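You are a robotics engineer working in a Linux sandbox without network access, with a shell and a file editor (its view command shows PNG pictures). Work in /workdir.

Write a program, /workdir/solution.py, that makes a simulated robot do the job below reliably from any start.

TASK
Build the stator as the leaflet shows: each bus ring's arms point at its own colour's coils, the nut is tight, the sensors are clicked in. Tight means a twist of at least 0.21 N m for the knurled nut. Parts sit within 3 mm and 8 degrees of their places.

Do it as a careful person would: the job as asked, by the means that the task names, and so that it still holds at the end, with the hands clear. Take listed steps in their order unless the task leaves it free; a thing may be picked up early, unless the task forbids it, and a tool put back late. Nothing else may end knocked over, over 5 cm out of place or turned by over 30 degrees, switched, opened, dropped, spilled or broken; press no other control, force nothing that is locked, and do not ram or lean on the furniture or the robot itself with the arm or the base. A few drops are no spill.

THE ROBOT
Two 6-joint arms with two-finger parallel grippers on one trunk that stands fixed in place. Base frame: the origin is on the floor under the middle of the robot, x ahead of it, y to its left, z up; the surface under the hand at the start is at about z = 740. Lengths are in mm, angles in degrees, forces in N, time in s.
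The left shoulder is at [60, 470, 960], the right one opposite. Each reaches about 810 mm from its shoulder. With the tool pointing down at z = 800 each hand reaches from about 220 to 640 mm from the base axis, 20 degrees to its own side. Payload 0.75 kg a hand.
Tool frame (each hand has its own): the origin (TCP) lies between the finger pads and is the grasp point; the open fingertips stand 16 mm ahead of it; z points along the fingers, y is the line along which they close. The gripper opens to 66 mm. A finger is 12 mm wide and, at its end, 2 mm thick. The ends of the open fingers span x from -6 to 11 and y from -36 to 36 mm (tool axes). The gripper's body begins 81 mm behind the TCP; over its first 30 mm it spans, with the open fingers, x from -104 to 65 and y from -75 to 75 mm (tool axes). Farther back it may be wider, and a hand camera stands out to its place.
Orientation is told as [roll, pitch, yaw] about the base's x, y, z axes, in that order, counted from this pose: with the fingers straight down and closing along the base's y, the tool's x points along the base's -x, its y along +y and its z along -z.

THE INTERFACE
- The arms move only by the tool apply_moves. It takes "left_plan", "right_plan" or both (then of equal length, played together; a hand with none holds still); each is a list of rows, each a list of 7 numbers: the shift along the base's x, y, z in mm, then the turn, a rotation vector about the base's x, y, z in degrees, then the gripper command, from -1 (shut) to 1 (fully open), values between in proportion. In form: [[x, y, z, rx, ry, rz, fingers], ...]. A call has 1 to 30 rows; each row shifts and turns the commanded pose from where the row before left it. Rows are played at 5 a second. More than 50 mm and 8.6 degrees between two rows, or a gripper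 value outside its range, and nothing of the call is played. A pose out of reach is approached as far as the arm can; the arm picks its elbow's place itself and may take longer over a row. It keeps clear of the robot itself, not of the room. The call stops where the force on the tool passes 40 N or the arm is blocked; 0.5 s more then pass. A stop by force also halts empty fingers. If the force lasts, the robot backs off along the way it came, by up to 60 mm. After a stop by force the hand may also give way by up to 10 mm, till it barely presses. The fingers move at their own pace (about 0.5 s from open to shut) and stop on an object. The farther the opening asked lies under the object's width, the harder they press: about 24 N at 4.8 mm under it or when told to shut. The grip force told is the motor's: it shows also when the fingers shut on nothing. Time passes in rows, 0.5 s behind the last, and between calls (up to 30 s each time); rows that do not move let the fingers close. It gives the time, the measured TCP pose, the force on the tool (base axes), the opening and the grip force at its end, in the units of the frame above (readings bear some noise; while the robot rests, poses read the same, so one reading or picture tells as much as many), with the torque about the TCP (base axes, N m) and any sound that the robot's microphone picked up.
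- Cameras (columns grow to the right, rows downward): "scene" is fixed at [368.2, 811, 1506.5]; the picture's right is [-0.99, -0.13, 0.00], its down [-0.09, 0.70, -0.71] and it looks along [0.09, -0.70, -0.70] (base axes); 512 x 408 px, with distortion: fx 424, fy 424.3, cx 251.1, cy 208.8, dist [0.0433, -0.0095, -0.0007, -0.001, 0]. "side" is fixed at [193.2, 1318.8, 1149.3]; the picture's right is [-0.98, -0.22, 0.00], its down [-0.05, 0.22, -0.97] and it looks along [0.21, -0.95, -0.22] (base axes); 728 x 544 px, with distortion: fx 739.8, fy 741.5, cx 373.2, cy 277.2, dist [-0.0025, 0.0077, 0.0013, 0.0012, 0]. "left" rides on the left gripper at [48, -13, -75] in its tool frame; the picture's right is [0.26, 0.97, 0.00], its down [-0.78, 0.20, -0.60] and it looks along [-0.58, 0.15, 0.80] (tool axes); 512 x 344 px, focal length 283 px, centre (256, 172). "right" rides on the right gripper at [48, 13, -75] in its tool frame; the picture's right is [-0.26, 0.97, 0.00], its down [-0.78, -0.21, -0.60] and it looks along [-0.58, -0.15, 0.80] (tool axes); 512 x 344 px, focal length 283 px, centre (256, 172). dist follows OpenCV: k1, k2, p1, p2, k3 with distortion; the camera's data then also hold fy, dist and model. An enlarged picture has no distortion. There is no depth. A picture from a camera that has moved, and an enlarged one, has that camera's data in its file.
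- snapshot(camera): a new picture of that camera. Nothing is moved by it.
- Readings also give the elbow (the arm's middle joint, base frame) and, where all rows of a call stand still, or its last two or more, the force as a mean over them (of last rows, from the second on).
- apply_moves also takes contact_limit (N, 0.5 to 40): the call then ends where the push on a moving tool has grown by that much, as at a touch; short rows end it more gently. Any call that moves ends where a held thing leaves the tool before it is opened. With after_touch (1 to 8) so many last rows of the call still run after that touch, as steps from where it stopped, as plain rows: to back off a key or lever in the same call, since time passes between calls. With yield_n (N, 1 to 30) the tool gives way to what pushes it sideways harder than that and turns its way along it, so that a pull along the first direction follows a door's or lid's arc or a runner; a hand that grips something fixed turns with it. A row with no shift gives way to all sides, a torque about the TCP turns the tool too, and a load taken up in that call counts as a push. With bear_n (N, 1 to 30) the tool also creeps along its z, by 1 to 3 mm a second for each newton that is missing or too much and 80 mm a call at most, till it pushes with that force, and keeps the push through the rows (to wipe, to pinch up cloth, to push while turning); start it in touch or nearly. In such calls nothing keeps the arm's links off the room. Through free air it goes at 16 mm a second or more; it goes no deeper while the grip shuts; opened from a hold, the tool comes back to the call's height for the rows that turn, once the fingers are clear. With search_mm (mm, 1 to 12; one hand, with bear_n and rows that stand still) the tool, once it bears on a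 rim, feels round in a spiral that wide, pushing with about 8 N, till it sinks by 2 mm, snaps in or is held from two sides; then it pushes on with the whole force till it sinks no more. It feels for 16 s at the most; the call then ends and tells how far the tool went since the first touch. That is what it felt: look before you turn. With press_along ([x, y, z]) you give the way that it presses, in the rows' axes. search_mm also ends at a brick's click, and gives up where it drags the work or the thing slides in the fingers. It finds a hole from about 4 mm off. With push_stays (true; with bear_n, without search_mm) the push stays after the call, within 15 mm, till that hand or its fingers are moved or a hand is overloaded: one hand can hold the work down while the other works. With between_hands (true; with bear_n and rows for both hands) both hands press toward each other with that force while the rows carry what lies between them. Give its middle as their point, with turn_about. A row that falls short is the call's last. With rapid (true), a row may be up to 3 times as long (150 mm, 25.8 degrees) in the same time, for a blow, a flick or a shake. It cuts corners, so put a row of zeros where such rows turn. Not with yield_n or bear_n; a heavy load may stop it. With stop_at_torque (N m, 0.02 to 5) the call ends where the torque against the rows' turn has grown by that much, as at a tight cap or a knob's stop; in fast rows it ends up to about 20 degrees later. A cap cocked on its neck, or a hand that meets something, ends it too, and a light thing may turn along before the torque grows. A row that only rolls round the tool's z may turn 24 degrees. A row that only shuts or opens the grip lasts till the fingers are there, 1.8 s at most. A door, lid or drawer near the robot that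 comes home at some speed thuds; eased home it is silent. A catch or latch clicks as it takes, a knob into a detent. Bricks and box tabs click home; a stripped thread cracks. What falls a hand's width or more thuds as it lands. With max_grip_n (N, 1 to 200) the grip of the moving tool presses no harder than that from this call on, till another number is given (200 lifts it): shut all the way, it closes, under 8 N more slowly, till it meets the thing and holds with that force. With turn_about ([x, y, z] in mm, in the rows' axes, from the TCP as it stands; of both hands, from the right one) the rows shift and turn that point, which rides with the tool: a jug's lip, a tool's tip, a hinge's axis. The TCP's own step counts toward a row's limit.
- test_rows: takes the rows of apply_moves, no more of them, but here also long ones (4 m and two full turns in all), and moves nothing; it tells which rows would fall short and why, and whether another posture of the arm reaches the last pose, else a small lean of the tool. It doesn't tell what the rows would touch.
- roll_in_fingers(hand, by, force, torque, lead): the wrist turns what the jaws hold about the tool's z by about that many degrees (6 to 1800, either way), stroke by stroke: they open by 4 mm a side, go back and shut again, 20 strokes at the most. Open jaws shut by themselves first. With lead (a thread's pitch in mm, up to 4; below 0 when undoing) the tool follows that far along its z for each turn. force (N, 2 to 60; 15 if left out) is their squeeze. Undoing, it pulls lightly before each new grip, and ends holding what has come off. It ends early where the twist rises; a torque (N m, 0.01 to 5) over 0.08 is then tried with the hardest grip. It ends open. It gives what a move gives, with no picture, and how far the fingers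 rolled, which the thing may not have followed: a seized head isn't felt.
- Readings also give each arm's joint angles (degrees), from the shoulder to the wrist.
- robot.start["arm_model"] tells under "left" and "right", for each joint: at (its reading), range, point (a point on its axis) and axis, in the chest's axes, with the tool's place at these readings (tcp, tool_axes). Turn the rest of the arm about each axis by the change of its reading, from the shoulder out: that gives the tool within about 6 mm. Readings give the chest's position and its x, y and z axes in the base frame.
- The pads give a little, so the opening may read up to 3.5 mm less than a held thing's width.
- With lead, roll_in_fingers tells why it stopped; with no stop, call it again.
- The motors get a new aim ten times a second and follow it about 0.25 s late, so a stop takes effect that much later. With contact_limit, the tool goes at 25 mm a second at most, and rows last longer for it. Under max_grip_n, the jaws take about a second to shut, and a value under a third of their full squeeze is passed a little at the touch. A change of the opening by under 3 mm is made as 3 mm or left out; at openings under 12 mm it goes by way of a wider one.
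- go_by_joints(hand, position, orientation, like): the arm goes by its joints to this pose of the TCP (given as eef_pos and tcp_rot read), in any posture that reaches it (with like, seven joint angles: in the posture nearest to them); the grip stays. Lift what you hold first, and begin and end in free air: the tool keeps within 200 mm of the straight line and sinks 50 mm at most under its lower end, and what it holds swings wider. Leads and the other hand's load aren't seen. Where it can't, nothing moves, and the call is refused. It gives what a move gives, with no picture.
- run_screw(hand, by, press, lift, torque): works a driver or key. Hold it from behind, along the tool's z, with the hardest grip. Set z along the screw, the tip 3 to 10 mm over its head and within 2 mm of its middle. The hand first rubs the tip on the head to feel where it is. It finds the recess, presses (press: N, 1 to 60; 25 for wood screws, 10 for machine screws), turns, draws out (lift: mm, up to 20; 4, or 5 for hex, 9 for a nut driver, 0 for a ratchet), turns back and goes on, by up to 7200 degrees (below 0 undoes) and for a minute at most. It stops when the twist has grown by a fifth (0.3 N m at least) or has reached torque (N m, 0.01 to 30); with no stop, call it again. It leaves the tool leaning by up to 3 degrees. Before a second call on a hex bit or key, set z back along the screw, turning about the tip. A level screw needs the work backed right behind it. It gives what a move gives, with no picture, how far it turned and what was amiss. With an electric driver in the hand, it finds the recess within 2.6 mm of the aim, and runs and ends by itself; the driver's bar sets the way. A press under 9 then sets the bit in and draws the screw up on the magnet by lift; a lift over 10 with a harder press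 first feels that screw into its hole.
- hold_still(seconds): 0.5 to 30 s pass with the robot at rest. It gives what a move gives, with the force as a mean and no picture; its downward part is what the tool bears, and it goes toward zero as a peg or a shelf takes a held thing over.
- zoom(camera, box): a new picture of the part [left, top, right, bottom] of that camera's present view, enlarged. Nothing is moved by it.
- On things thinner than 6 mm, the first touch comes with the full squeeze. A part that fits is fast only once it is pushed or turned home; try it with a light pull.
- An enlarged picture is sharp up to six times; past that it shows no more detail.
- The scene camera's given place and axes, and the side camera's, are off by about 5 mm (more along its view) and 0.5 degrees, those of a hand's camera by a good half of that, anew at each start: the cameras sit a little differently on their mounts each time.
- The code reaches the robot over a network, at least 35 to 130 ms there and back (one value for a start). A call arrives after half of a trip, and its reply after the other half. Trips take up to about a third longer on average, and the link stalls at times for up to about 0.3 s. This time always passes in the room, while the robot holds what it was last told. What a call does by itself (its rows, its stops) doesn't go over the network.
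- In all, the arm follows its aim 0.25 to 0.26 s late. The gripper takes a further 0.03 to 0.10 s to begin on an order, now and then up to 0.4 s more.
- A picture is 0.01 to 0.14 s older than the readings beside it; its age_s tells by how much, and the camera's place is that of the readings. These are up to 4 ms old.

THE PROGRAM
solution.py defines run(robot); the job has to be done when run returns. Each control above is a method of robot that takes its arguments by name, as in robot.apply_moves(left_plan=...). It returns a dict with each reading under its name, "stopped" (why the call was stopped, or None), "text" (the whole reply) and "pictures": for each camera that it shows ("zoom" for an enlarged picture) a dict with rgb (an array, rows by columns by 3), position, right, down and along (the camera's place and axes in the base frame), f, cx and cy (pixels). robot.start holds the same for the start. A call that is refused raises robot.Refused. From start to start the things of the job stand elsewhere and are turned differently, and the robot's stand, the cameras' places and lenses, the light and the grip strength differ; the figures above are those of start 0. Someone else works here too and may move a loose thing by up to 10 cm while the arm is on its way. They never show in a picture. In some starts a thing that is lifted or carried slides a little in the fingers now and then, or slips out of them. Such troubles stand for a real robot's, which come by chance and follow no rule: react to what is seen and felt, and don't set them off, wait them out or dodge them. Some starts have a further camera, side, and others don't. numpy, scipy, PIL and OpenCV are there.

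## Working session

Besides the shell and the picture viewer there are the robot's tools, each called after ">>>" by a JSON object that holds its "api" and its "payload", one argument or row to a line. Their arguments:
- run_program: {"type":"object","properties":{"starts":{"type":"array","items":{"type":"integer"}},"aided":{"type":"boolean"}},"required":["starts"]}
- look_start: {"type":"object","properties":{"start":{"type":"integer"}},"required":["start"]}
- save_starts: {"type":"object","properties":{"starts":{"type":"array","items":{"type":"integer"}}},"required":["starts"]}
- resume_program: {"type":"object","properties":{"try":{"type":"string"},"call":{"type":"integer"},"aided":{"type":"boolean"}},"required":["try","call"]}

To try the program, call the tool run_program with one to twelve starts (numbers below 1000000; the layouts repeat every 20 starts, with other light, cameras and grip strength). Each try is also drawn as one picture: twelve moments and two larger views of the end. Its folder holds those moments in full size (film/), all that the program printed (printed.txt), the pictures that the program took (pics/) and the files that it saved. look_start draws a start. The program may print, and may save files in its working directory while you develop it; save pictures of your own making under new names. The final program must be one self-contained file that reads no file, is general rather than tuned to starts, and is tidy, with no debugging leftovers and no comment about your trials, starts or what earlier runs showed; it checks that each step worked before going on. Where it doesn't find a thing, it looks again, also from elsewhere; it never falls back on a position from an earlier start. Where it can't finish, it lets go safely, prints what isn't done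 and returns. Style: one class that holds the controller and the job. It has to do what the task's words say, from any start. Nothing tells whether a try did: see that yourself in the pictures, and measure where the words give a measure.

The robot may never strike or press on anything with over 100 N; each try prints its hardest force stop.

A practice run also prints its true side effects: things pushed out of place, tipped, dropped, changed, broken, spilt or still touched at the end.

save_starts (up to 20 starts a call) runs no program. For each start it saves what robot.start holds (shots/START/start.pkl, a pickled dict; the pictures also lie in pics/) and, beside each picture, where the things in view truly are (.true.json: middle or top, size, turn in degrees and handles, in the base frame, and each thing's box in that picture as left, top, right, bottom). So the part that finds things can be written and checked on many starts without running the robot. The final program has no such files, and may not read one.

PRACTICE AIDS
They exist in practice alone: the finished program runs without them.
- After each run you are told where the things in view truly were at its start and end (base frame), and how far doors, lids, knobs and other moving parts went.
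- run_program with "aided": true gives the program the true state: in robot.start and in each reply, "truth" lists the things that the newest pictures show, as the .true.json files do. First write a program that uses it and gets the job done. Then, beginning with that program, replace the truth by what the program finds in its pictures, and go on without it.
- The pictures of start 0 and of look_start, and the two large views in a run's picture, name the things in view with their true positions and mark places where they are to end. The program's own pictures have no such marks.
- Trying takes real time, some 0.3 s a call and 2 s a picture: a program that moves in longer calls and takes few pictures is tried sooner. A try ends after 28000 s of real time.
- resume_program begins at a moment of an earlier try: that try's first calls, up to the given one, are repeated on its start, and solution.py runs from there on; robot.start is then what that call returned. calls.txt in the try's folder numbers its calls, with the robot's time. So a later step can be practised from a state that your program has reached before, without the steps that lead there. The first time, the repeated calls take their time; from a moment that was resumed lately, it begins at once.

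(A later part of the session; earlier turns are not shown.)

```bash
cd /workdir; cat dev/cls_move.py dev/cls_plan.py dev/plan.py dev/arm.py
```

```text
    # ---- Moving

    def leads(self, hand, joints):
        return trailing(self.arms[hand], joints) + self.lead[hand]

    def go_to(self, hand, aim):
        """Sets the joints' aims outright, so that the commanded pose is known exactly."""
        target = forward(self.arms[hand], aim)
        turn = Rotation.from_matrix(target[:3, :3] @ DOWN).as_euler("xyz", degrees=True)
        try:
            self.take(self.robot.go_by_joints(hand=hand, position=target[:3, 3].tolist(), orientation=turn.tolist(),
                                              like=self.reply[hand + "_joint angles"]))
        except self.robot.Refused as refusal:
            self.note("refused", refusal)  # log
            self.command[hand], self.aim[hand] = self.read[hand], self.joints[hand]
        else:
            self.command[hand], self.aim[hand] = target, aim

    def play(self, hand, rows, **options):
        """Plays rows; where the robot stops them, holds the arm there and raises Trouble."""
        for k in range(0, len(rows), 30):
            self.take(self.robot.apply_moves(**{hand + "_plan": rows[k:k + 30]}, **options))
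            stop = self.reply["stopped"]
            if stop:
                self.go_to(hand, self.joints[hand] + self.leads(hand, self.joints[hand]).mean(0))
                raise Trouble(stop)

    def line(self, hand, start, end, step):
        """Joint angles that take the fingertips straight from one posture to another, easing out."""
        shares = np.linspace(0, 1, 9)
        tips = [self.tip(hand, start + share * (end - start)) for share in shares]
        turn = 8 * max(np.linalg.norm(row_between(a, b)[3:]) for a, b in zip(tips, tips[1:]))
        first, shift = tips[0][:3, 3], tips[-1][:3, 3] - tips[0][:3, 3]
        steps = np.ones(int(np.ceil(max(np.linalg.norm(shift) / step, turn / 7.5) + 0.6)))
        steps[-1] = 0.35
        path = []
        for share in np.cumsum(steps) / steps.sum():
            blend = start + share * (end - start)
            joints = self.joints_for(hand, pose(first + share * shift, self.tip(hand, blend)[:3, :3]))
            path.append(joints if limit_margins(joints).min() > 0 and np.abs(joints - blend).max() < 60 else blend)
        return path

    def rows_to(self, hand, aim, force=(0, 0, 0)):
        self.aim[hand] = aim
        aim = aim + bending(self.arms[hand], aim, force)
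        target = forward(self.arms[hand], aim.clip(JOINT_LOW - 4, JOINT_HIGH + 1))
        row, self.command[hand] = row_between(self.command[hand], target), target
        parts = int(np.ceil(max(np.linalg.norm(row[:3]) / 49.5, np.linalg.norm(row[3:]) / 8.5, 0.5)))
        return [[*map(float, row / parts), self.opening[hand] / 33 - 1]] * parts

    def move(self, hand, *goals, step=44.0, learn=np.inf, force=(0, 0, 0)):
        """Takes the fingertips through these poses, pushing with a force, and gives the miss as a shift and a turn.

        Each joint is led by as much as it has been trailing; a miss over learn counts as a touch, not as trailing."""
        path = [self.joints[hand]]
        for goal in goals:
            path += self.line(hand, path[-1], self.joints_for(hand, goal).clip(JOINT_LOW, JOINT_HIGH), step)
        reached, run, rows = path[0], np.zeros(6), []
        for joints in path[1:]:
            change, (back, on) = joints - reached, self.leads(hand, joints)
            moving = np.abs(change) > 0.03
            run, reached = np.where(moving, change, run), np.where(moving, joints, reached)
            rows += self.rows_to(hand, np.where(moving, joints + np.where(change > 0, on, back), self.aim[hand]), force)
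        self.play(hand, rows)
        miss = row_between(goals[-1], self.tip(hand))
        self.note("move", hand, miss, self.aim[hand] - self.joints[hand], run, self.leads(hand, path[-1]), learn, len(rows))  # log
        if np.linalg.norm(miss[:3]) < learn:
            lag = (reached - self.joints[hand]).clip(-1, 1) * (run != 0) * (np.abs(run) < 2.5)
            self.lead[hand] += lag * np.where([run < 0, run > 0], 0.45, 0.2)
        return miss

    def settle(self, hand, goal, within, tries):
        """Moves to a pose and corrects until the readings agree with it."""
        for _ in range(tries):
            miss = self.move(hand, goal, step=15.0, learn=7.0)
            if np.linalg.norm(miss[:2]) < within and abs(miss[2]) < 1.5 and np.abs(miss[3:]).max() < 1.2 * within:
                break
        return miss

    def relax(self, hand):
        """Stops pushing, where the hand is."""
        self.play(hand, self.rows_to(hand, self.joints[hand] + self.leads(hand, self.joints[hand]).mean(0)))

    def roll(self, hand, angle, step, **options):
        """Turns the last joint alone to an angle."""
        by = angle - self.aim[hand][5]
        count = int(np.ceil(abs(by) / step + 1e-6))
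        row = [0.0, 0.0, 0.0, *map(float, self.command[hand][:3, 2] * by / count), self.opening[hand] / 33 - 1]
        self.command[hand], self.aim[hand] = self.command[hand] @ flat(0, 0, 0, by), np.r_[self.aim[hand][:5], angle]
        self.play(hand, [row] * count, **options)

    def fingers(self, hand, opening):
        """Opens or shuts the fingers. A brief touch on the way, which reads as a lost hold, doesn't stop them."""
        self.opening[hand] = float(np.clip(opening, 0, 66))
        rows = [[0.0] * 6 + [self.opening[hand] / 33 - 1]]
        try:
            self.play(hand, rows)
        except Trouble:
            self.play(hand, rows)
        return self.reply[hand + "_opening"]

    def travel(self, hand, goal, margin=12.0):
        """Goes to a pose, no higher over the things between than it has to. The other arm makes room first."""
        other = HANDS[hand == "left"]
        if not self.parked[other]:
            self.park(other)
        self.parked[hand] = False
        self.cross(hand, goal, margin)

    def cross(self, hand, goal, margin):
        start = self.tip(hand)
        path = self.line(hand, self.joints[hand], self.joints_for(hand, goal), 8.0)
        tips = np.array([self.tip(hand, joints) for joints in path])
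        points = [BODY, finger_points(self.opening[hand])]
        if self.held:
            points.append(carry(self.held.grip, CORNERS[self.held.kind]))
        lacking = margin - clearance(grown(self.heights(), 14), tips, np.vstack(points))
        height = (tips[:, 2, 3] + lacking)[lacking > 0].max(initial=0)
        over = [raised(end, height - end[2, 3]) for end in (start, goal) if height > end[2, 3]]
        self.move(hand, *over, goal)

    def park(self, hand):
        self.parked[hand] = True
        self.cross(hand, tool_pose(PARK[hand], 0), 25.0)
    # ---- Planning

    def loose(self, kind=None, colour=None):
        return [thing for thing in self.things if thing.seat is None and thing.kind in ENTRIES
                and (kind is None or (thing.kind, thing.colour) == (kind, colour))]

    def heights(self, *without):
        heights = np.maximum(self.backdrop, PLATFORM)
        for thing in self.things:
            if thing is not self.held and thing not in without:
                raise_heights(heights, thing.kind, self.place_of(thing))
        return heights

    def strain(self, hand, tips):
        """How near to its limits an arm comes for these poses; infinite beyond them."""
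        margins = limit_margins(self.joints_for(hand, tips))
        cost = (np.maximum(1 - margins / SOFT_MARGIN, 0) ** 2).sum(-1)
        return np.where((margins < HARD_MARGIN).any(-1), np.inf, cost)

    def grasp_costs(self, thing, places, maps):
        """How awkward each grasp is for each hand at each place, as [hand, place, grasp]."""
        fine, coarse = maps
        costs = np.full((2, len(places), len(GRASPS[thing.kind])), np.inf)
        for index, grasp in enumerate(GRASPS[thing.kind]):
            tips = places @ grasp.pose
            at = np.flatnonzero((tips[:, 2, 2] < -0.45) & (np.abs(tips[:, 2, 1]) < 0.35))
            strains = np.array([np.maximum(self.strain(hand, tips[at]), self.strain(hand, tips[at] @ LOOK_BACK))
                                for hand in HANDS])
            reached = np.isfinite(strains).any(0)
            at, strains = at[reached], strains[:, reached]
            tips, fingers = tips[at], finger_points(min(grasp.width + 14, 66))
            body = np.minimum(clearance(coarse, tips, BODY), clearance(coarse, tips @ LOOK_BACK, BODY))
            cost = grasp.cost + 1.5 * (1 + tips[:, 2, 2]) + 0.5 * (clearance(coarse, tips, fingers) < 0)
            cost += np.maximum(20 - body, 0) / 40
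            costs[:, at, index] = np.where((body > 4) & (clearance(fine, tips, fingers) > 0.3), cost + strains, np.inf)
        return costs

    def seat_options(self, thing, seat):
        period = max(PERIODS[thing.kind], 30)
        return [seat @ flat(0, 0, 0, yaw) for yaw in range(0, 360, period)]

    def seat_costs(self, thing, seats, coarse):
        """How awkward it is for the left hand to bring a part to each seat with each grasp, as [seat, grasp]."""
        grasps, places = GRASPS[thing.kind], self.place_of(self.stator) @ np.array(seats)
        costs = np.full((len(seats), len(grasps)), np.inf)
        for index, grasp in enumerate(grasps):
            if grasp.final:
                tips = places @ grasp.pose
                costs[:, index] = np.maximum(self.strain("left", tips), self.strain("left", raised(tips, 60)))
                costs[clearance(coarse, tips, BODY) < 4, index] = np.inf
                if thing.kind == "nut":
                    costs[:, index] += np.abs(self.joints_for("left", tips)[:, 5]) / 200
        return costs

    def free_places(self, thing, heights, keep_out):
        """Poses in which a part may be put down near its place or between the arms, and how cramped they are."""
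        free = self.bench & (heights < 1) & ~keep_out
        room = CELL * cv2.distanceTransform(free.astype(np.uint8), cv2.DIST_L2, 5)[::10, ::10] - RADII[thing.kind]
        spots = MAP_POINTS[::10, ::10]
        farther = np.max([np.linalg.norm(spots - arm[0][:2], axis=2) for arm in self.arms.values()], 0)
        away = np.linalg.norm(spots - self.place_of(thing)[:2, 3], axis=2)
        sparse = np.indices(away.shape).sum(0) % 2 == 0
        usable = (room > 10) & ((farther < 690) | (sparse & (away < 230))) & (away > 15)
        turned = [flat(0, 0, 0, yaw) @ rest for rest in RESTS.get(thing.kind, [UPRIGHT])[:2 if thing.kind == "sensor" else 1]
                  for yaw in range(0, max(PERIODS[thing.kind], 30) if rest[2, 2] > 0.9 else 360, 30)]
        places = np.array([pose((x, y, TABLE)) for x, y in spots[usable]]).reshape(-1, 1, 4, 4) @ np.array(turned)
        cramped = np.maximum(35 - room[usable], 0) / 40 + away[usable] / 1500
        return places.reshape(-1, 4, 4), np.repeat(cramped, len(turned))

    def route(self, thing, seats=None, keep_out=False, direct=False):
        """The first hop on the cheapest way of a part to one of these seats, or else to a handier place.

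        A part that the left hand can't take upright as it lies gets there by way of places on the bench."""
        grasps, heights = GRASPS[thing.kind], self.heights(thing)
        maps = grown(heights, 4), grown(heights, 14)
        now = self.grasp_costs(thing, self.place_of(thing)[None], maps)[:, 0] + thing.failures
        finish = np.full(now.shape, np.inf)
        if seats:
            options = [(seat, option) for seat in seats for option in self.seat_options(thing, seat)]
            at_seats = self.seat_costs(thing, [option for _, option in options], grown(np.maximum(self.backdrop, PLATFORM), 14))
            finish[0], index = at_seats.min(0), np.argmin(now[0] + at_seats.min(0))
            cost = now[0, index] + finish[0, index]
            if cost < 1.6 or direct:
                return SimpleNamespace(cost=cost, thing=thing, hand="left", index=index, place=None,
                                       seat=options[np.argmin(at_seats[:, index])])
        else:
            finish[0] = [0 if grasp.final else np.inf for grasp in grasps]
        places, cramped = self.free_places(thing, heights, keep_out)
        costs, onward = self.grasp_costs(thing, places, maps), finish
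        for _ in range(3):
            ready = 1 + cramped + np.minimum((costs + onward[:, None]).min((0, 2)), np.inf if seats else 9)
            via = costs + ready[:, None]
            onward = np.minimum(finish, via.min(1, initial=np.inf))
        totals = now + via.min(1, initial=np.inf)
        side, index = np.unravel_index(np.argmin(totals), totals.shape)
        if seats and not totals[side, index] < cost:
            return self.route(thing, seats, direct=True)
        place = places[np.argmin(via[side, :, index])] if len(places) else None
        return SimpleNamespace(cost=totals[side, index], thing=thing, hand=HANDS[side], index=index, place=place, seat=None)

    def overreach(self, shifts):
        """How far the farthest seat would lie beyond the left arm's easy reach, were the stator shifted so."""
        shoulder, (_, upper, fore, *_) = self.arms["left"]
        seats = carry(self.place_of(self.stator), [seat[:3, 3] for *_, seats in STEPS for seat in seats])
        return np.linalg.norm(seats[:, None, :2] + shifts - shoulder[:2], axis=2).max(0) - 0.965 * (upper + fore)

    def stator_way(self):
        """The handiest shift that brings the stator into reach, the parts in its way, and the ground it sweeps."""
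        shifts = np.array([*product(range(-300, 301, 10), repeat=2)], float)
        shifts = shifts[self.overreach(shifts) < -12]
        circles = [(carry(self.place_of(self.stator), (x, y, 0))[:2], radius) for x, y, radius in STATOR_CIRCLES]
        things = [thing for thing in self.things if thing.seat is None and thing is not self.stator]
        middles = np.array([self.place_of(thing)[:2, 3] for thing in things]).reshape(-1, 2)
        gaps = np.min([to_segments(middles, middle, shifts) - radius for middle, radius in circles], 0)
        hits = gaps - np.array([RADII[thing.kind] for thing in things]).reshape(-1, 1) < 8
        room = CELL * cv2.distanceTransform(self.bench.astype(np.uint8), cv2.DIST_L2, 5)
        overhang = np.max([radius - room[cells(middle + shifts)] for middle, radius in circles], 0).clip(0)
        weights = np.array([100 if thing.kind in ENTRIES else 5000 for thing in things])
        best = np.argmin(np.linalg.norm(shifts, axis=1) + weights @ hits + 20 * overhang - 0.3 * shifts[:, 1])
        swept = np.any([to_segments(MAP_POINTS.reshape(-1, 2), middle, shifts[[best]]) < radius + 5
                        for middle, radius in circles], 0)
        return shifts[best], [thing for thing, hit in zip(things, hits[:, best]) if hit], swept.reshape(MAP_SIZE)
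from see import *  # dev

PARK = {"left": (330, 520, 980), "right": (330, -520, 980)}
HARD_MARGIN, SOFT_MARGIN = np.array([3, 0.8, 3, 5, 3, 4]), np.array([10, 6, 14, 25, 15, 15])
PLATFORM = np.float32(135 * (MAP_POINTS[..., 0] < 182))
STROKE, THREAD, TIGHT = 158.0, 8.5, 0.31
LOOK_BACK = pose((0, 0, -45))
RADII = {kind: np.hypot(*corners[:, :2].T).max() for kind, corners in CORNERS.items()} | {"sensor": 19.0}
STATOR_CIRCLES = np.array([[0, 0, 92], [103, -35, 35], [103, 35, 35]])


def coil_seats(*angles):
    return [flat(0, 0, DISC_TOP, angle) @ pose((COIL_RADIUS, 0, 0)) for angle in angles]


STEPS = [("coil", "red", coil_seats(-15, 15, 165, 195)),
         ("coil", "yellow", coil_seats(45, 75, 225, 255)),
         ("coil", "blue", coil_seats(105, 135, 285, 315)),
         ("ring", "red", [flat(0, 0, BOSS_TOP, 0)]),
         ("ring", "yellow", [flat(0, 0, BOSS_TOP + 9, 60)]),
         ("ring", "blue", [flat(0, 0, BOSS_TOP + 18, 120)]),
         ("washer", None, [flat(0, 0, BOSS_TOP + 27)]),
         ("nut", None, [flat(0, 0, BOSS_TOP + 35)]),
         ("sensor", None, [flat(SOCKET_RADIUS, k * SOCKET_PITCH, SOCKET_FLOOR, 0) for k in (-1, 0, 1)])]
ENTRIES = {"coil": TOOTH_TOP, "ring": HEX_TOP, "washer": STUD_TOP, "nut": STUD_TOP, "sensor": SOCKET_TOP}


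def headings(*angles):
    return [rot((0, 0, angle))[:, 0] for angle in angles]


# Ways to pinch a part: its point between the pads, the lines to close along, its width, how far
# the tips may pass that point, and how much worse than the best way this is.
PINCHES = {
    "coil": [((0, 0, 12), headings(0), 42, 3, 0.0), ((0, 0, 12), headings(90), 44, 1, 0.6),
             ((0, 0, 12), [(0, 0, 1)], 24, 6, 0.3)],
    "ring": [((0, 0, 4.5), headings(90), 52, 3, 0.0), ((0, 0, 4.5), headings(48, 69, 111, 132), 52, 3, 0.2)],
    "washer": [((0, 0, 4), headings(*range(0, 180, 30)), 48, 2.5, 0.0)],
    "nut": [((0, 0, 9.5), headings(*range(0, 180, 30)), 32, 5, 0.0)],
    "sensor": [((0, 0, 27), headings(90), 15.8, 4, 0.0), ((0, 0, 27), headings(0), 11.4, 4, 0.1)],
    "stator": [((0, 0, 30), headings(*range(0, 180, 15)), 46, 6, 0.0)],
}


def grasps_of(kind):
    """Fingertip poses in a part's frame that suit one of its rests, with widths and costs."""
    grasps = []
    for rest, (middle, lines, width, depth, cost) in product(RESTS.get(kind, [UPRIGHT]), PINCHES[kind]):
        up, height = rest[2, :3], carry(rest, middle)[2]
        for line, flip, tilt in product(np.array(lines, float), (1, -1), range(-50, 51, 10)):
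            if abs(line @ up) < 0.35:
                along = rot(line * tilt) @ unit(line * (line @ up) - up)
                axes = np.c_[np.cross(flip * line, along), flip * line, along]
                beyond = min(depth, (height - 1.5 - 5.2 * abs(axes[:, 0] @ up)) / -(along @ up))
                aside = TIP[0, 3] if kind == "nut" else 0
                grasps.append(SimpleNamespace(pose=pose(middle, axes) @ pose((aside, 0, beyond)), width=width,
                                              cost=cost, final=along[2] < -0.9999 and cost < 0.3))
    return grasps


GRASPS = {kind: grasps_of(kind) for kind in PINCHES}
BODY = np.array([*product(np.linspace(-107, 62, 9), np.linspace(-75, 75, 7), [-99]),
                 *product([-138, -60, 62], np.linspace(-60, 60, 5), [-129, -170]),
                 *product([35, 62], [-30, 0, 30], [-86]), *product([-45, 45], [-45, 0, 45], [-215])])


def finger_points(opening):
    return np.array([[x, side * (opening / 2 + y), -back]
                     for back in (0, 6, 13, 21, 30, 41, 55, 75) for side in (-1, 1)
                     for x in (-5.2 - 0.15 * back, 0, 5.2 + 0.22 * back) for y in (0, 0.9 + 0.39 * back)])


def grown(image, by):
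    size = 2 * int(round(by / CELL)) + 1
    return cv2.dilate(image.astype(np.float32), cv2.getStructuringElement(cv2.MORPH_ELLIPSE, (size, size)))


def raise_heights(heights, kind, place):
    """Enters a thing into a map of heights over the bench."""
    corners = carry(place, CORNERS[kind])
    window = tuple(slice(index.min(), index.max() + 1) for index in cells(corners))
    for planes in moved(place, SHAPES[kind])[1]:
        rise = np.where(np.abs(planes[:, 2]) < 1e-6, 1e-6, planes[:, 2])
        limits = (planes[:, 3] + 0.5 - MAP_POINTS[window] @ planes[:, :2].T) / rise
        top, bottom = limits[..., rise > 0].min(-1), limits[..., rise < 0].max(-1)
        heights[window] = np.maximum(heights[window], np.where(top > bottom, top - TABLE, 0))


def clearance(heights, tips, points):
    """For each fingertip pose, how far these points of the hand stay above the height map."""
    result = np.empty(len(tips))
    for k in range(0, len(tips), 2000):
        spots = points @ tips[k:k + 2000, :3, :3].transpose(0, 2, 1) + tips[k:k + 2000, None, :3, 3]
        result[k:k + 2000] = (spots[..., 2] - TABLE - heights[cells(spots)]).min(1)
    return result


def raised(frame, by):
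    return pose((0, 0, by)) @ frame


def to_segments(points, start, shifts):
    """The distance of each point from each straight way that begins at start."""
    away = points[:, None] - start
    share = ((away * shifts).sum(-1) / np.maximum((shifts ** 2).sum(-1), 1e-9)).clip(0, 1)
    return np.linalg.norm(away - share[..., None] * shifts, axis=-1)
from models import *  # dev

HANDS = ("left", "right")
JOINT_AXES = np.eye(3)[[2, 1, 1, 2, 1, 2]]
JOINT_LOW, JOINT_HIGH = np.array([-120, -60, 18, -110, 12, -170]), np.array([120, 79, 150, 110, 122, 170])
JOINT_STIFFNESS = np.array([4.0, 5.0, 4.0, 0.8, 0.8, 0.3])


def arm_geometry(model, chest):
    """The shoulder's place, and the length of the link behind each joint."""
    points = np.array([model["point"][k] for k in (1, 3, 5)] + [model["tcp"]])
    upper, fore, hand = np.linalg.norm(np.diff(points, axis=0), axis=1)
    return points[0] + chest, (0, upper, fore, 0, 0, hand)


def joint_frames(arm, joints):
    """The pose of each joint, then that of the tool."""
    frame, frames = pose(arm[0]), []
    for axis, angle, length in zip(JOINT_AXES, joints, arm[1]):
        frames.append(frame @ pose(turn=axis * angle))
        frame = frames[-1] @ pose((0, 0, length))
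    return frames + [frame]


def forward(arm, joints):
    return joint_frames(arm, joints)[-1]


def inverse(arm, tool):
    """The elbow-up joint angles for tool poses; out of reach, those of the stretched arm."""
    _, upper, fore, _, _, hand = arm[1]
    x, y, z = np.moveaxis(tool[..., :3, 3] - hand * tool[..., :3, 2] - arm[0], -1, 0)
    elbow = np.arccos(np.clip((x * x + y * y + z * z - upper ** 2 - fore ** 2) / (2 * upper * fore), -1, 1))
    shoulder = np.arctan2(np.hypot(x, y), z) - np.arctan2(fore * np.sin(elbow), upper + fore * np.cos(elbow))
    base, lean = np.arctan2(y, x), shoulder + elbow
    ahead, left, up = np.moveaxis(tool[..., :3, :3], (-2, -1), (0, 1))
    out, side = np.cos(base) * ahead + np.sin(base) * left, np.cos(base) * left - np.sin(base) * ahead
    across, along = np.cos(lean) * out - np.sin(lean) * up, np.sin(lean) * out + np.cos(lean) * up
    wrist = [np.arctan2(side[2], across[2]), np.arccos(np.clip(along[2], -1, 1)), np.arctan2(along[1], -along[0])]
    return np.degrees(np.stack([base, shoulder, elbow, *wrist], -1))


def trailing(arm, joints):
    """By how much the joints' aims must lead them against sag and friction: turning back, and turning on."""
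    load = np.linalg.norm((joint_frames(arm, joints)[4][:3, 3] - arm[0])[:2]) / 500 - 1
    sag = np.array([0, -1.3 - 1.7 * load, -0.15, 0, -0.1, 0])
    friction = np.array([0.14, 0.88 + 0.9 * load, 0.38, 0.14, 0.16, 0.2])
    return np.array([sag - friction, sag + friction])


def bending(arm, joints, force):
    """By how much the joints' aims must lead them for the tool to push with a force."""
    *frames, tool = joint_frames(arm, joints)
    torques = [frame[:3, :3] @ axis @ np.cross(tool[:3, 3] - frame[:3, 3], force) for frame, axis in zip(frames, JOINT_AXES)]
    return np.array(torques) / 1000 / JOINT_STIFFNESS


def limit_margins(joints):
    return np.minimum(joints - JOINT_LOW, JOINT_HIGH - joints)


def tool_pose(position, yaw, pitch=0.0):
    """Fingers down at this yaw; a positive pitch leans them away from the camera's side."""
    return pose(position, rot((0, 0, yaw)) @ rot((0, -pitch, 0)) @ DOWN)


def row_between(start, end):
    return np.r_[end[:3, 3] - start[:3, 3], rotvec(end[:3, :3] @ start[:3, :3].T)]
```

```bash
cd /workdir; cat dev/cls_see.py
```

```text
from plan import *  # dev


class StatorBuilder:
    """Drives both arms, keeps track of what lies where, and builds the stator."""

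    def __init__(self, robot):
        self.robot = robot
        start = robot.start
        self.arms = {hand: arm_geometry(start["arm_model"][hand], start["chest position"]) for hand in HANDS}
        self.take(start)
        self.command = dict(self.read)
        self.aim = dict(self.joints)
        self.opening = {hand: 66.0 for hand in HANDS}
        self.lead = {hand: np.zeros((2, 6)) for hand in HANDS}
        views = {hand: make_view(start["pictures"][hand]) for hand in HANDS}
        self.lenses = {hand: {key: views[hand][key] for key in ("f", "centre", "free")} for hand in HANDS}
        self.told = {hand: inv(self.read[hand]) @ views[hand]["pose"] for hand in HANDS}
        self.mounts = {hand: inv(TIP) @ self.told[hand] for hand in HANDS}
        self.mats = {hand: np.array([125.0, 137.0, 126.0]) for hand in HANDS}
        self.last_sighted = dict(self.joints)
        self.spans = {hand: np.arange(24) + 24 * k for k, hand in enumerate(HANDS)}
        self.state = np.zeros(48)
        self.covariance = np.diag(np.tile(np.r_[ERROR_SPREAD, SLACK_SPREAD], 2) ** 2)
        self.things, self.stator, self.held = [], None, None
        self.mat_votes, self.pale_votes = np.zeros(MAP_SIZE), np.zeros(MAP_SIZE)
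        self.bench, self.backdrop = np.zeros(MAP_SIZE, bool), np.zeros(MAP_SIZE, np.float32)
        self.parked = {hand: True for hand in HANDS}

    def take(self, reply):
        self.reply = reply
        turns = {hand: Rotation.from_euler("xyz", reply[hand + "_tcp_rot"], degrees=True) for hand in HANDS}
        self.read = {hand: pose(reply[hand + "_eef_pos"], turns[hand].as_matrix() @ DOWN) for hand in HANDS}
        self.joints = {hand: inverse(self.arms[hand], self.read[hand]) for hand in HANDS}

    # ---- Where the hands and the things truly are: one filter for the arms' errors and the things' places.

    def corrections(self, hand, errors=None):
        errors = self.state[self.spans[hand]] if errors is None else errors
        shoulder = self.arms[hand][0]
        return (pose(shoulder + errors[6:9], errors[9:12]) @ pose(-shoulder), errors[:6] + errors[18:],
                TIP @ pose(errors[12:15], errors[15:18]))

    def tip(self, hand, joints=None, errors=None):
        """The pose of the middle between the fingertips."""
        base, offsets, tool = self.corrections(hand, errors)
        return base @ forward(self.arms[hand], (self.joints[hand] if joints is None else joints) + offsets) @ tool

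    def joints_for(self, hand, tip):
        base, offsets, tool = self.corrections(hand)
        return inverse(self.arms[hand], inv(base) @ tip @ inv(tool)) - offsets

    def camera(self, view, errors=None):
        return self.tip(view["hand"], view["joints"], errors) @ self.mounts[view["hand"]]

    def place_of(self, thing):
        if thing is self.held:
            return self.tip(thing.hand) @ thing.grip
        if thing.seat is not None:
            return self.place_of(self.stator) @ thing.seat
        x, y, yaw = self.state[thing.span]
        return flat(x, y, TABLE, yaw) @ thing.rest

    def add_thing(self, kind, colour, place, rest):
        thing = SimpleNamespace(number=len(self.state), kind=kind, colour=colour, seat=None, goal=None,
                                failures=0.0, span=len(self.state) + np.arange(3))
        self.state, self.covariance = np.pad(self.state, (0, 3)), np.pad(self.covariance, (0, 3))
        self.things.append(thing)
        self.set_place(thing, place, rest)
        return thing

    def set_place(self, thing, place, rest, spread=8.0):
        ground = place @ inv(rest)
        thing.rest, self.state[thing.span] = rest, [*ground[:2, 3], yaw_of(ground)]
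        self.covariance[thing.span] = self.covariance[:, thing.span] = 0
        self.covariance[thing.span, thing.span] = spread ** 2

    def expect(self, view, thing):
        """A thing's pose in a view, its covariance, and how that pose goes with the filter's state."""
        span, place = self.spans[view["hand"]], self.place_of(thing)
        frame = inv(self.camera(view)) @ place
        rates = np.zeros((6, len(self.state)))
        for index, nudge in zip(span[:18], np.eye(24)):
            rates[:, index] = offset(frame, inv(self.camera(view, self.state[span] + 0.1 * nudge)) @ place) / 0.1
        rates[:, span[18:]] = rates[:, span[:6]]
        ground = place @ inv(thing.rest)
        for index, nudge in zip(thing.span, (pose((0.1, 0, 0)) @ ground, pose((0, 0.1, 0)) @ ground,
                                             ground @ flat(0, 0, 0, 0.1))):
            rates[:, index] = offset(place, nudge @ thing.rest) / 0.1
        own = SHAPE_SPREAD * (1 if thing.kind == "stator" else [1.5, 1.5, 2, 5, 5, 5])
        return frame, rates @ self.covariance @ rates.T + np.diag(own ** 2), rates

    def shape_of(self, thing):
        parts = [moved(part.seat, SHAPES[part.kind]) for part in self.things if part.seat is not None]
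        return join(SHAPES["stator"], *parts) if thing.kind == "stator" else SHAPES[thing.kind]

    def sight(self, view, thing):
        """Fits a known thing in a view and learns from it. Gives how well it matched, 0 if not at all."""
        frame, spread, rates = self.expect(view, thing)
        shape = self.shape_of(thing)
        doubt = np.sqrt(np.trace(spread[:3, :3])) * view["f"] / max(np.linalg.norm(frame[:3, 3]), 50)
        guess = slide_search(view, shape, frame, 4 + 2.5 * doubt)[1]
        fit = fit_edges(view, shape, guess, 4 * spread, anchor=frame)
        change, weight = offset(frame, fit["pose"]), np.linalg.inv(spread)
        self.note("sight", view, thing, fit, change, change @ weight @ change)  # log
        if fit["match"] < GOOD_MATCH[thing.kind] or fit["count"] < 25 or change @ weight @ change > 60:
            return 0.0
        gain = self.covariance @ rates.T @ weight
        self.state = self.state + gain @ change
        self.covariance = self.covariance - gain @ (spread - np.linalg.inv(fit["info"] / 4 + weight)) @ gain.T
        view["seen"].append(thing)
        return fit["match"]

    # ---- Looking

    def picture(self, hand):
        view = make_view(self.robot.snapshot(camera=hand)["pictures"][hand])
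        self.joints[hand] = inverse(self.arms[hand], view["pose"] @ inv(self.told[hand]))
        view.update(hand=hand, joints=self.joints[hand], opening=self.reply[hand + "_opening"], seen=[])
        return view

    def prepare(self, view):
        """Masks the fingers, sorts the colours, and lets the filter forget the slack of the last posture."""
        hand = view["hand"]
        for hull in finger_hulls(view["opening"]):
            view["free"][silhouette(view, carry(inv(self.mounts[hand]), hull), 4)] = 0
        pixels = np.argwhere(view["free"][::4, ::4])[:, ::-1] * 4.0
        ground = on_level(view, self.camera(view), pixels, TABLE)
        bare = (np.abs(ground[:, 0] - 465) < 175) & (np.abs(ground[:, 1] - 100) < 450)
        if self.stator:
            bare &= np.linalg.norm(ground - self.place_of(self.stator)[:3, 3], axis=1) > 150
        if bare.sum() > 300:
            self.mats[hand] = np.median(lookup(view["image"], pixels[bare]), 0)
        view["paint"] = paint(view, self.mats[hand])
        slack = self.spans[hand][18:]
        kept = np.exp(-np.abs(view["joints"] - self.last_sighted[hand]).max() / 12)
        self.state[slack] *= kept
        self.covariance[slack] *= kept
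        self.covariance[:, slack] *= kept
        self.covariance[slack, slack] += (1 - kept ** 2) * SLACK_SPREAD ** 2
        self.last_sighted[hand] = view["joints"]
        return view

    def calibrate_mount(self, hand, views):
        """Finds the camera's true place from where it sees the hand's own fingertips."""
        guess, shifts = inv(self.mounts[hand]), []
        for view in views:
            outline = finger_outline(view["opening"])
            fit = fit_edges(view, outline, slide_search(view, outline, guess, 25)[1],
                            [5, 5, 5, 0.02, 0.02, 0.02], anchor=guess)
            shifts.append((fit["match"], offset(fit["pose"], guess)[:3]))
            del view["layers"]
        best = sorted(shifts, key=lambda shift: -shift[0])[:3]
        self.note("mount", hand, shifts)  # log
        self.mounts[hand] = pose(np.median([shift for _, shift in best], 0)) @ self.mounts[hand]

    def best_pose(self, view, kind, spot, reach):
        """Tries every way in which a part may rest near a spot. Gives score, colour, place and rest."""
        camera, shape, guesses = self.camera(view), SHAPES[kind], []
        pixel = project(view, carry(inv(camera), spot))
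        for rest in RESTS.get(kind, [UPRIGHT]):
            middle = carry(rest, CORES[kind])[:, 2].max() * 0.7
            x, y, _ = on_level(view, camera, pixel, TABLE + middle)
            scale = view["f"] / np.linalg.norm(spot - camera[:3, 3])
            tries = [slide_search(view, shape, inv(camera) @ flat(x, y, TABLE, yaw) @ rest, reach * scale)
                     for yaw in np.arange(0, PERIODS[kind] if rest[2, 2] > 0.9 else 360, 15)]
            guesses += [(frame, rest) for _, frame in sorted(tries, key=lambda one: -one[0])[:3]]
        height = 1 + self.doubt(view["hand"])
        results = []
        for frame, rest in guesses:
            place = self.rested(camera @ frame, rest, camera[:3, 3])
            turn = np.kron(np.eye(2), rest[:3, :3])
            spread = turn.T @ np.diag(np.square([6, 6, height, 0.7, 0.7, 10])) @ turn
            fit = fit_edges(view, shape, inv(camera) @ place, spread, widths=(3, 2, 1.4, 1, 0.7, 0.7))
            shown, inside, beside, around = appearance(view, kind, fit["pose"])
            if shown > 0.55 and fit["count"] >= 16:
                colour = max(LOOKS[kind][0], key=inside.get)
                filled = min(inside[colour] / FILL[kind], 1)
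                score = fit["match"] + 0.5 * (filled - 1) - 0.5 * beside[colour] - max(0.5 - around["mat"], 0)
                results.append((score, colour, self.rested(camera @ fit["pose"], rest, camera[:3, 3]), rest,
                                (fit["match"], filled, beside[colour], around["mat"], shown)))
        return max(results, key=lambda result: result[0], default=(0.0,))

    def doubt(self, hand):
        """How far the height of a hand may be off."""
        span, joints = self.spans[hand], self.last_sighted[hand]
        rates = [self.tip(hand, joints, self.state[span] + nudge)[2, 3] for nudge in np.eye(24)]
        rates = np.array(rates) - self.tip(hand, joints)[2, 3]
        return float(np.sqrt(rates @ self.covariance[np.ix_(span, span)] @ rates))

    @staticmethod
    def rested(place, rest, eye):
        """The pose on the bench that looks from the eye like this one."""
        ground = place @ inv(rest)
        sight = ground[:3, 3] - eye
        x, y, _ = eye + sight * (TABLE - eye[2]) / sight[2]
        return flat(x, y, TABLE, yaw_of(ground)) @ rest

    def find_stator(self, view):
        camera, shape, best = self.camera(view), SHAPES["stator"], {"match": 0.0}
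        for x, y in disc_centres(view, camera, 91, TABLE + 10):
            tries = [slide_search(view, shape, inv(camera) @ flat(x, y, TABLE, yaw), 12) for yaw in range(0, 30, 5)]
            frame = max(tries, key=lambda one: one[0])[1]
            fit = fit_edges(view, shape, frame, [8, 8, 8, 2, 2, 5], widths=(5, 4, 3, 2, 1.4, 1, 0.7))
            if fit["count"] > 250 and fit["match"] > best["match"]:
                best = fit
        if best["match"] < 0.4:
            return
        tab = np.array([[x, y, 12.8] for x in (97, 123) for y in (-52, -20, 20, 52)])
        frames = [best["pose"] @ flat(0, 0, 0, 30 * k) for k in range(12)]
        pixels = np.array([project(view, carry(frame, tab)) for frame in frames])
        colours = lookup(view["paint"].astype(np.float32), pixels.round())
        votes = np.where(is_free(view, pixels), 1.0 * (colours == PAINTS.index("pale"))
                         - (colours == PAINTS.index("mat")), 0).sum(1)
        frame = frames[np.argmax(votes)]
        self.note("stator", view, best, votes)  # log
        if votes.max() >= 3 and votes.max() >= np.sort(votes)[-2] + 2:
            place = self.rested(camera @ frame, UPRIGHT, camera[:3, 3])
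            if self.stator:
                self.set_place(self.stator, place, UPRIGHT)
            else:
                self.stator = self.add_thing("stator", None, place, UPRIGHT)
            self.sight(view, self.stator)

    def outline(self, view, thing, margin=3):
        return silhouette(view, carry(inv(self.camera(view)) @ self.place_of(thing), CORNERS[thing.kind]), margin)

    def check_grip(self, view):
        """Measures how the held part sits in the fingers, and hides it from further searches."""
        thing, to_camera = self.held, inv(self.mounts[view["hand"]])
        turn = np.kron(np.eye(2), thing.grip[:3, :3])
        spread, fits = turn.T @ np.diag(np.square([4, 1, 4, 2, 10, 5])) @ turn, []
        for tilt in (0, -12, 12):
            frame = to_camera @ pose(turn=(0, tilt, 0)) @ thing.grip
            guess = slide_search(view, SHAPES[thing.kind], frame, 15)[1]
            fits.append(fit_edges(view, SHAPES[thing.kind], guess, spread, anchor=frame))
        fit = max(fits, key=lambda one: one["match"] - 0.05 * (one is not fits[0]))
        self.note("grip", view, thing, fit, offset(thing.grip, inv(to_camera) @ fit["pose"]))  # log
        if fit["match"] > GOOD_MATCH[thing.kind] - 0.1:
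            thing.grip = inv(to_camera) @ fit["pose"]
            view["seen"].append(thing)
        view["free"][self.outline(view, thing, 4)] = 0
        view.pop("layers", None)

    def check_stator(self, view):
        if self.stator:
            frame = inv(self.camera(view)) @ self.place_of(self.stator)
            if len(edge_points(view, SHAPES["stator"], frame)[0]) > 80 and self.sight(view, self.stator):
                return
        self.find_stator(view)

    def check_pockets(self, view, holder):
        """Looks for the white dots of sensors that stand in the holder."""
        for along in (-36, 0, 36):
            place = self.place_of(holder) @ flat(along, 0, 0, 90) @ POCKET
            if any(np.linalg.norm((self.place_of(thing) - place)[:2, 3]) < 12 for thing in self.loose()):
                continue
            frame = inv(self.camera(view)) @ place
            shown, inside, _, _ = appearance(view, "sensor", frame)
            dot = silhouette(view, carry(frame, np.c_[ngon(4, 8), np.full(8, 33.9)]))
            if shown > 0.7:  # log
                self.note("pocket", view, along, inside["dark"], paint_shares(view, dot))  # log
            if shown > 0.7 and inside["dark"] > 0.6 and 0.12 < paint_shares(view, dot)["pale"] < 0.7:
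                self.sight(view, self.add_thing("sensor", None, place, POCKET))

    def take_stock(self, view):
        """Checks the things that a view should show, and adds those that it shows besides."""
        camera = self.camera(view)
        known = self.outline(view, self.stator) if self.stator else np.zeros(view["free"].shape, bool)
        for thing in [thing for thing in self.things if thing.seat is None and thing not in (self.stator, self.held)]:
            shown, inside, _, _ = appearance(view, thing.kind, inv(camera) @ self.place_of(thing))
            match = self.sight(view, thing) if shown > 0.5 else None
            if match == 0 and shown > 0.7 and inside["mat"] > 0.6:
                self.things.remove(thing)
            elif match and match < SURE_MATCH and shown > 0.7 and thing.kind == "coil":
                self.discover(view, ["coil"], self.place_of(thing)[:3, 3] + [0, 0, 15], match)
            if match and thing.kind == "holder":
                self.check_pockets(view, thing)
            if shown > 0 and match != 0:
                known |= self.outline(view, thing)
        for colour in ("red", "yellow", "blue", "pale", "dark"):
            mask = ((view["paint"] == PAINTS.index(colour)) & (view["free"] > 0) & ~known).astype(np.uint8)
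            _, _, stats, centres = cv2.connectedComponentsWithStats(cv2.morphologyEx(mask, cv2.MORPH_OPEN, np.ones((2, 2))))
            for pixel, count in zip(centres[1:], stats[1:, cv2.CC_STAT_AREA]):
                spot = on_level(view, camera, pixel, TABLE + 10)
                sight, depth = np.linalg.norm(spot - camera[:3, 3]), carry(inv(camera), spot)[2]
                area = count * depth ** 3 / sight / view["f"] ** 2
                kinds = [kind for kind, (colours, low, high) in LOOKS.items() if colour in colours and low < area < high]
                if kinds and spot[0] > BENCH_EDGE and sight < min(600, 2.4 * (camera[2, 3] - TABLE)):
                    self.discover(view, kinds, spot)
        for holder, sensor in product([thing for thing in self.things if thing.kind == "holder"], self.loose("sensor")):
            x, y, _ = np.abs((inv(self.place_of(holder)) @ self.place_of(sensor))[:3, 3])
            if x < 64 and y < 17 and sensor is not self.held and sensor.rest is not POCKET and sensor in self.things:
                self.things.remove(sensor)
        view["known"] = known

    def discover(self, view, kinds, spot, rival=0.0):
        """Enters the part that lies at a spot, in place of any that was thought to lie there."""
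        found = {kind: self.best_pose(view, kind, spot, 14 if kind != "holder" else 30) for kind in kinds}
        kind = max(found, key=lambda name: found[name][0])
        self.note("discover", view, kind, spot, found)  # log
        if found[kind][0] < max(0.42, rival + 0.03):
            return
        _, colour, place, rest, _ = found[kind]
        near = [thing for thing in self.things if thing.seat is None and thing not in (self.stator, self.held)
                and np.linalg.norm((self.place_of(thing) - place)[:2, 3]) < 18]
        if any(thing.kind != kind and thing in view["seen"] for thing in near):
            return
        self.things = [thing for thing in self.things if thing not in near]
        thing = self.add_thing(kind, colour if kind in ("coil", "ring") else None, place, rest)
        if self.sight(view, thing) and kind == "holder":
            self.check_pockets(view, thing)

    def chart(self, view):
        """Maps the bench mat, and the leaflet or wall that rises behind it."""
        view["free"][view["known"]] = 0
        for votes, colour in ((self.mat_votes, "mat"), (self.pale_votes, "pale")):
            share, shown = from_above(view, self.camera(view), np.float32(view["paint"] == PAINTS.index(colour)), TABLE)
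            votes += share * shown
        mat = (self.mat_votes > 0.7).astype(np.uint8)
        tall = cv2.morphologyEx(np.uint8(self.pale_votes > 3 * self.mat_votes + 0.5), cv2.MORPH_CLOSE, np.ones((9, 9)))
        tall = cv2.morphologyEx(tall, cv2.MORPH_OPEN, np.ones((20, 40)))
        behind = np.maximum.accumulate((tall > 0) & (np.cumsum(mat, 0) > 60), 0)
        self.backdrop = np.minimum(2.2 * CELL * np.cumsum(behind, 0), 300).astype(np.float32)
        mat = cv2.morphologyEx(mat, cv2.MORPH_OPEN, np.ones((5, 5)))
        self.bench = (cv2.morphologyEx(np.maximum(mat, self.heights() > 0), cv2.MORPH_CLOSE, np.ones((40, 40))) > 0) & ~behind

    def study(self, view):
        self.prepare(view)
        if self.held:
            self.check_grip(view)
        self.check_stator(view)
        self.take_stock(view)
        self.note("view", view)  # log
        return view

    def look(self, hand):
        return self.study(self.picture(hand))

    def outlooks(self, hand):
        """Poses for looking over the bench, each with the ground that it shows."""
        view = dict(self.lenses[hand], free=self.lenses[hand]["free"].copy())
        for hull in finger_hulls(66):
            view["free"][silhouette(view, carry(inv(self.mounts[hand]), hull), 4)] = 0
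        view["free"] = cv2.erode(view["free"], np.ones((35, 35)), borderValue=0)
        ground = np.dstack([MAP_POINTS, np.full(MAP_SIZE, TABLE)])[::10, ::10]
        side = 1 if hand == "right" else -1
        for heading, out, turn, pitch in product(range(-30, 76, 15), (260, 340, 420, 490), (-45, 0, 45), (-18, 0)):
            x, y, _ = self.arms[hand][0] + rot((0, 0, side * heading)) @ (out, 0, 0)
            tip = tool_pose((x, y, TABLE + 200), side * heading + turn, pitch)
            if x > 200 and np.isfinite(self.strain(hand, tip)):
                seen = carry(inv(tip @ self.mounts[hand]), ground)
                yield hand, tip, is_free(view, project(view, seen)) & (seen[..., 2] > 0) & (np.linalg.norm(seen, axis=2) < 460)

    def scan(self, wanted, hands=HANDS):
        """Takes the picture that shows most of the wanted ground, and strikes that ground off."""
        hand, tip, shown = max((outlook for hand in hands for outlook in self.outlooks(hand)),
                               key=lambda outlook: wanted[outlook[2]].sum() * (0.85 if self.parked[outlook[0]] else 1))
        wanted[shown] *= 0.08
        self.opening[hand] = 66.0
        self.travel(hand, tip, 30.0)
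        return self.picture(hand)

    def ground_near(self, middle, spread):
        spots = MAP_POINTS[::10, ::10]
        nearer = np.min([np.linalg.norm(spots - arm[0][:2], axis=2) for arm in self.arms.values()], 0)
        return np.exp(-0.5 * ((spots - middle) ** 2).sum(2) / spread ** 2) * (nearer < 730) * (spots[..., 0] > BENCH_EDGE)

    def missing(self):
        """The kinds of things of which fewer are known than the job takes."""
        wanted = [("stator", None, [UPRIGHT])] + STEPS
        return [(kind, colour) for kind, colour, seats in wanted
                if sum((thing.kind, thing.colour) == (kind, colour) for thing in self.things) < len(seats)]

    def survey(self):
        """Looks over the whole bench with both hands' cameras."""
        for hand in HANDS:
            self.go_to(hand, inverse(self.arms[hand], tool_pose(PARK[hand], 0)))
        wanted = self.ground_near((470, 80), 330)
        views = [self.scan(wanted, [hand]) for hand in HANDS for _ in range(4)]
        for hand in HANDS:
            self.calibrate_mount(hand, [view for view in views if view["hand"] == hand])
        for view in sorted(views, key=lambda view: -len(disc_centres(view, self.camera(view), 91, TABLE + 10))):
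            self.chart(self.study(view))
        for _ in range(12):
            if not self.missing():
                break
            self.chart(self.study(self.scan(wanted)))

    def search(self, middle):
        """Looks round a place, and farther and farther from it, until nothing is missing."""
        wanted = self.ground_near(middle, 90) + 0.01 * self.ground_near(middle, 400)
        for _ in range(10):
            self.study(self.scan(wanted))
            if not self.missing():
                break
```

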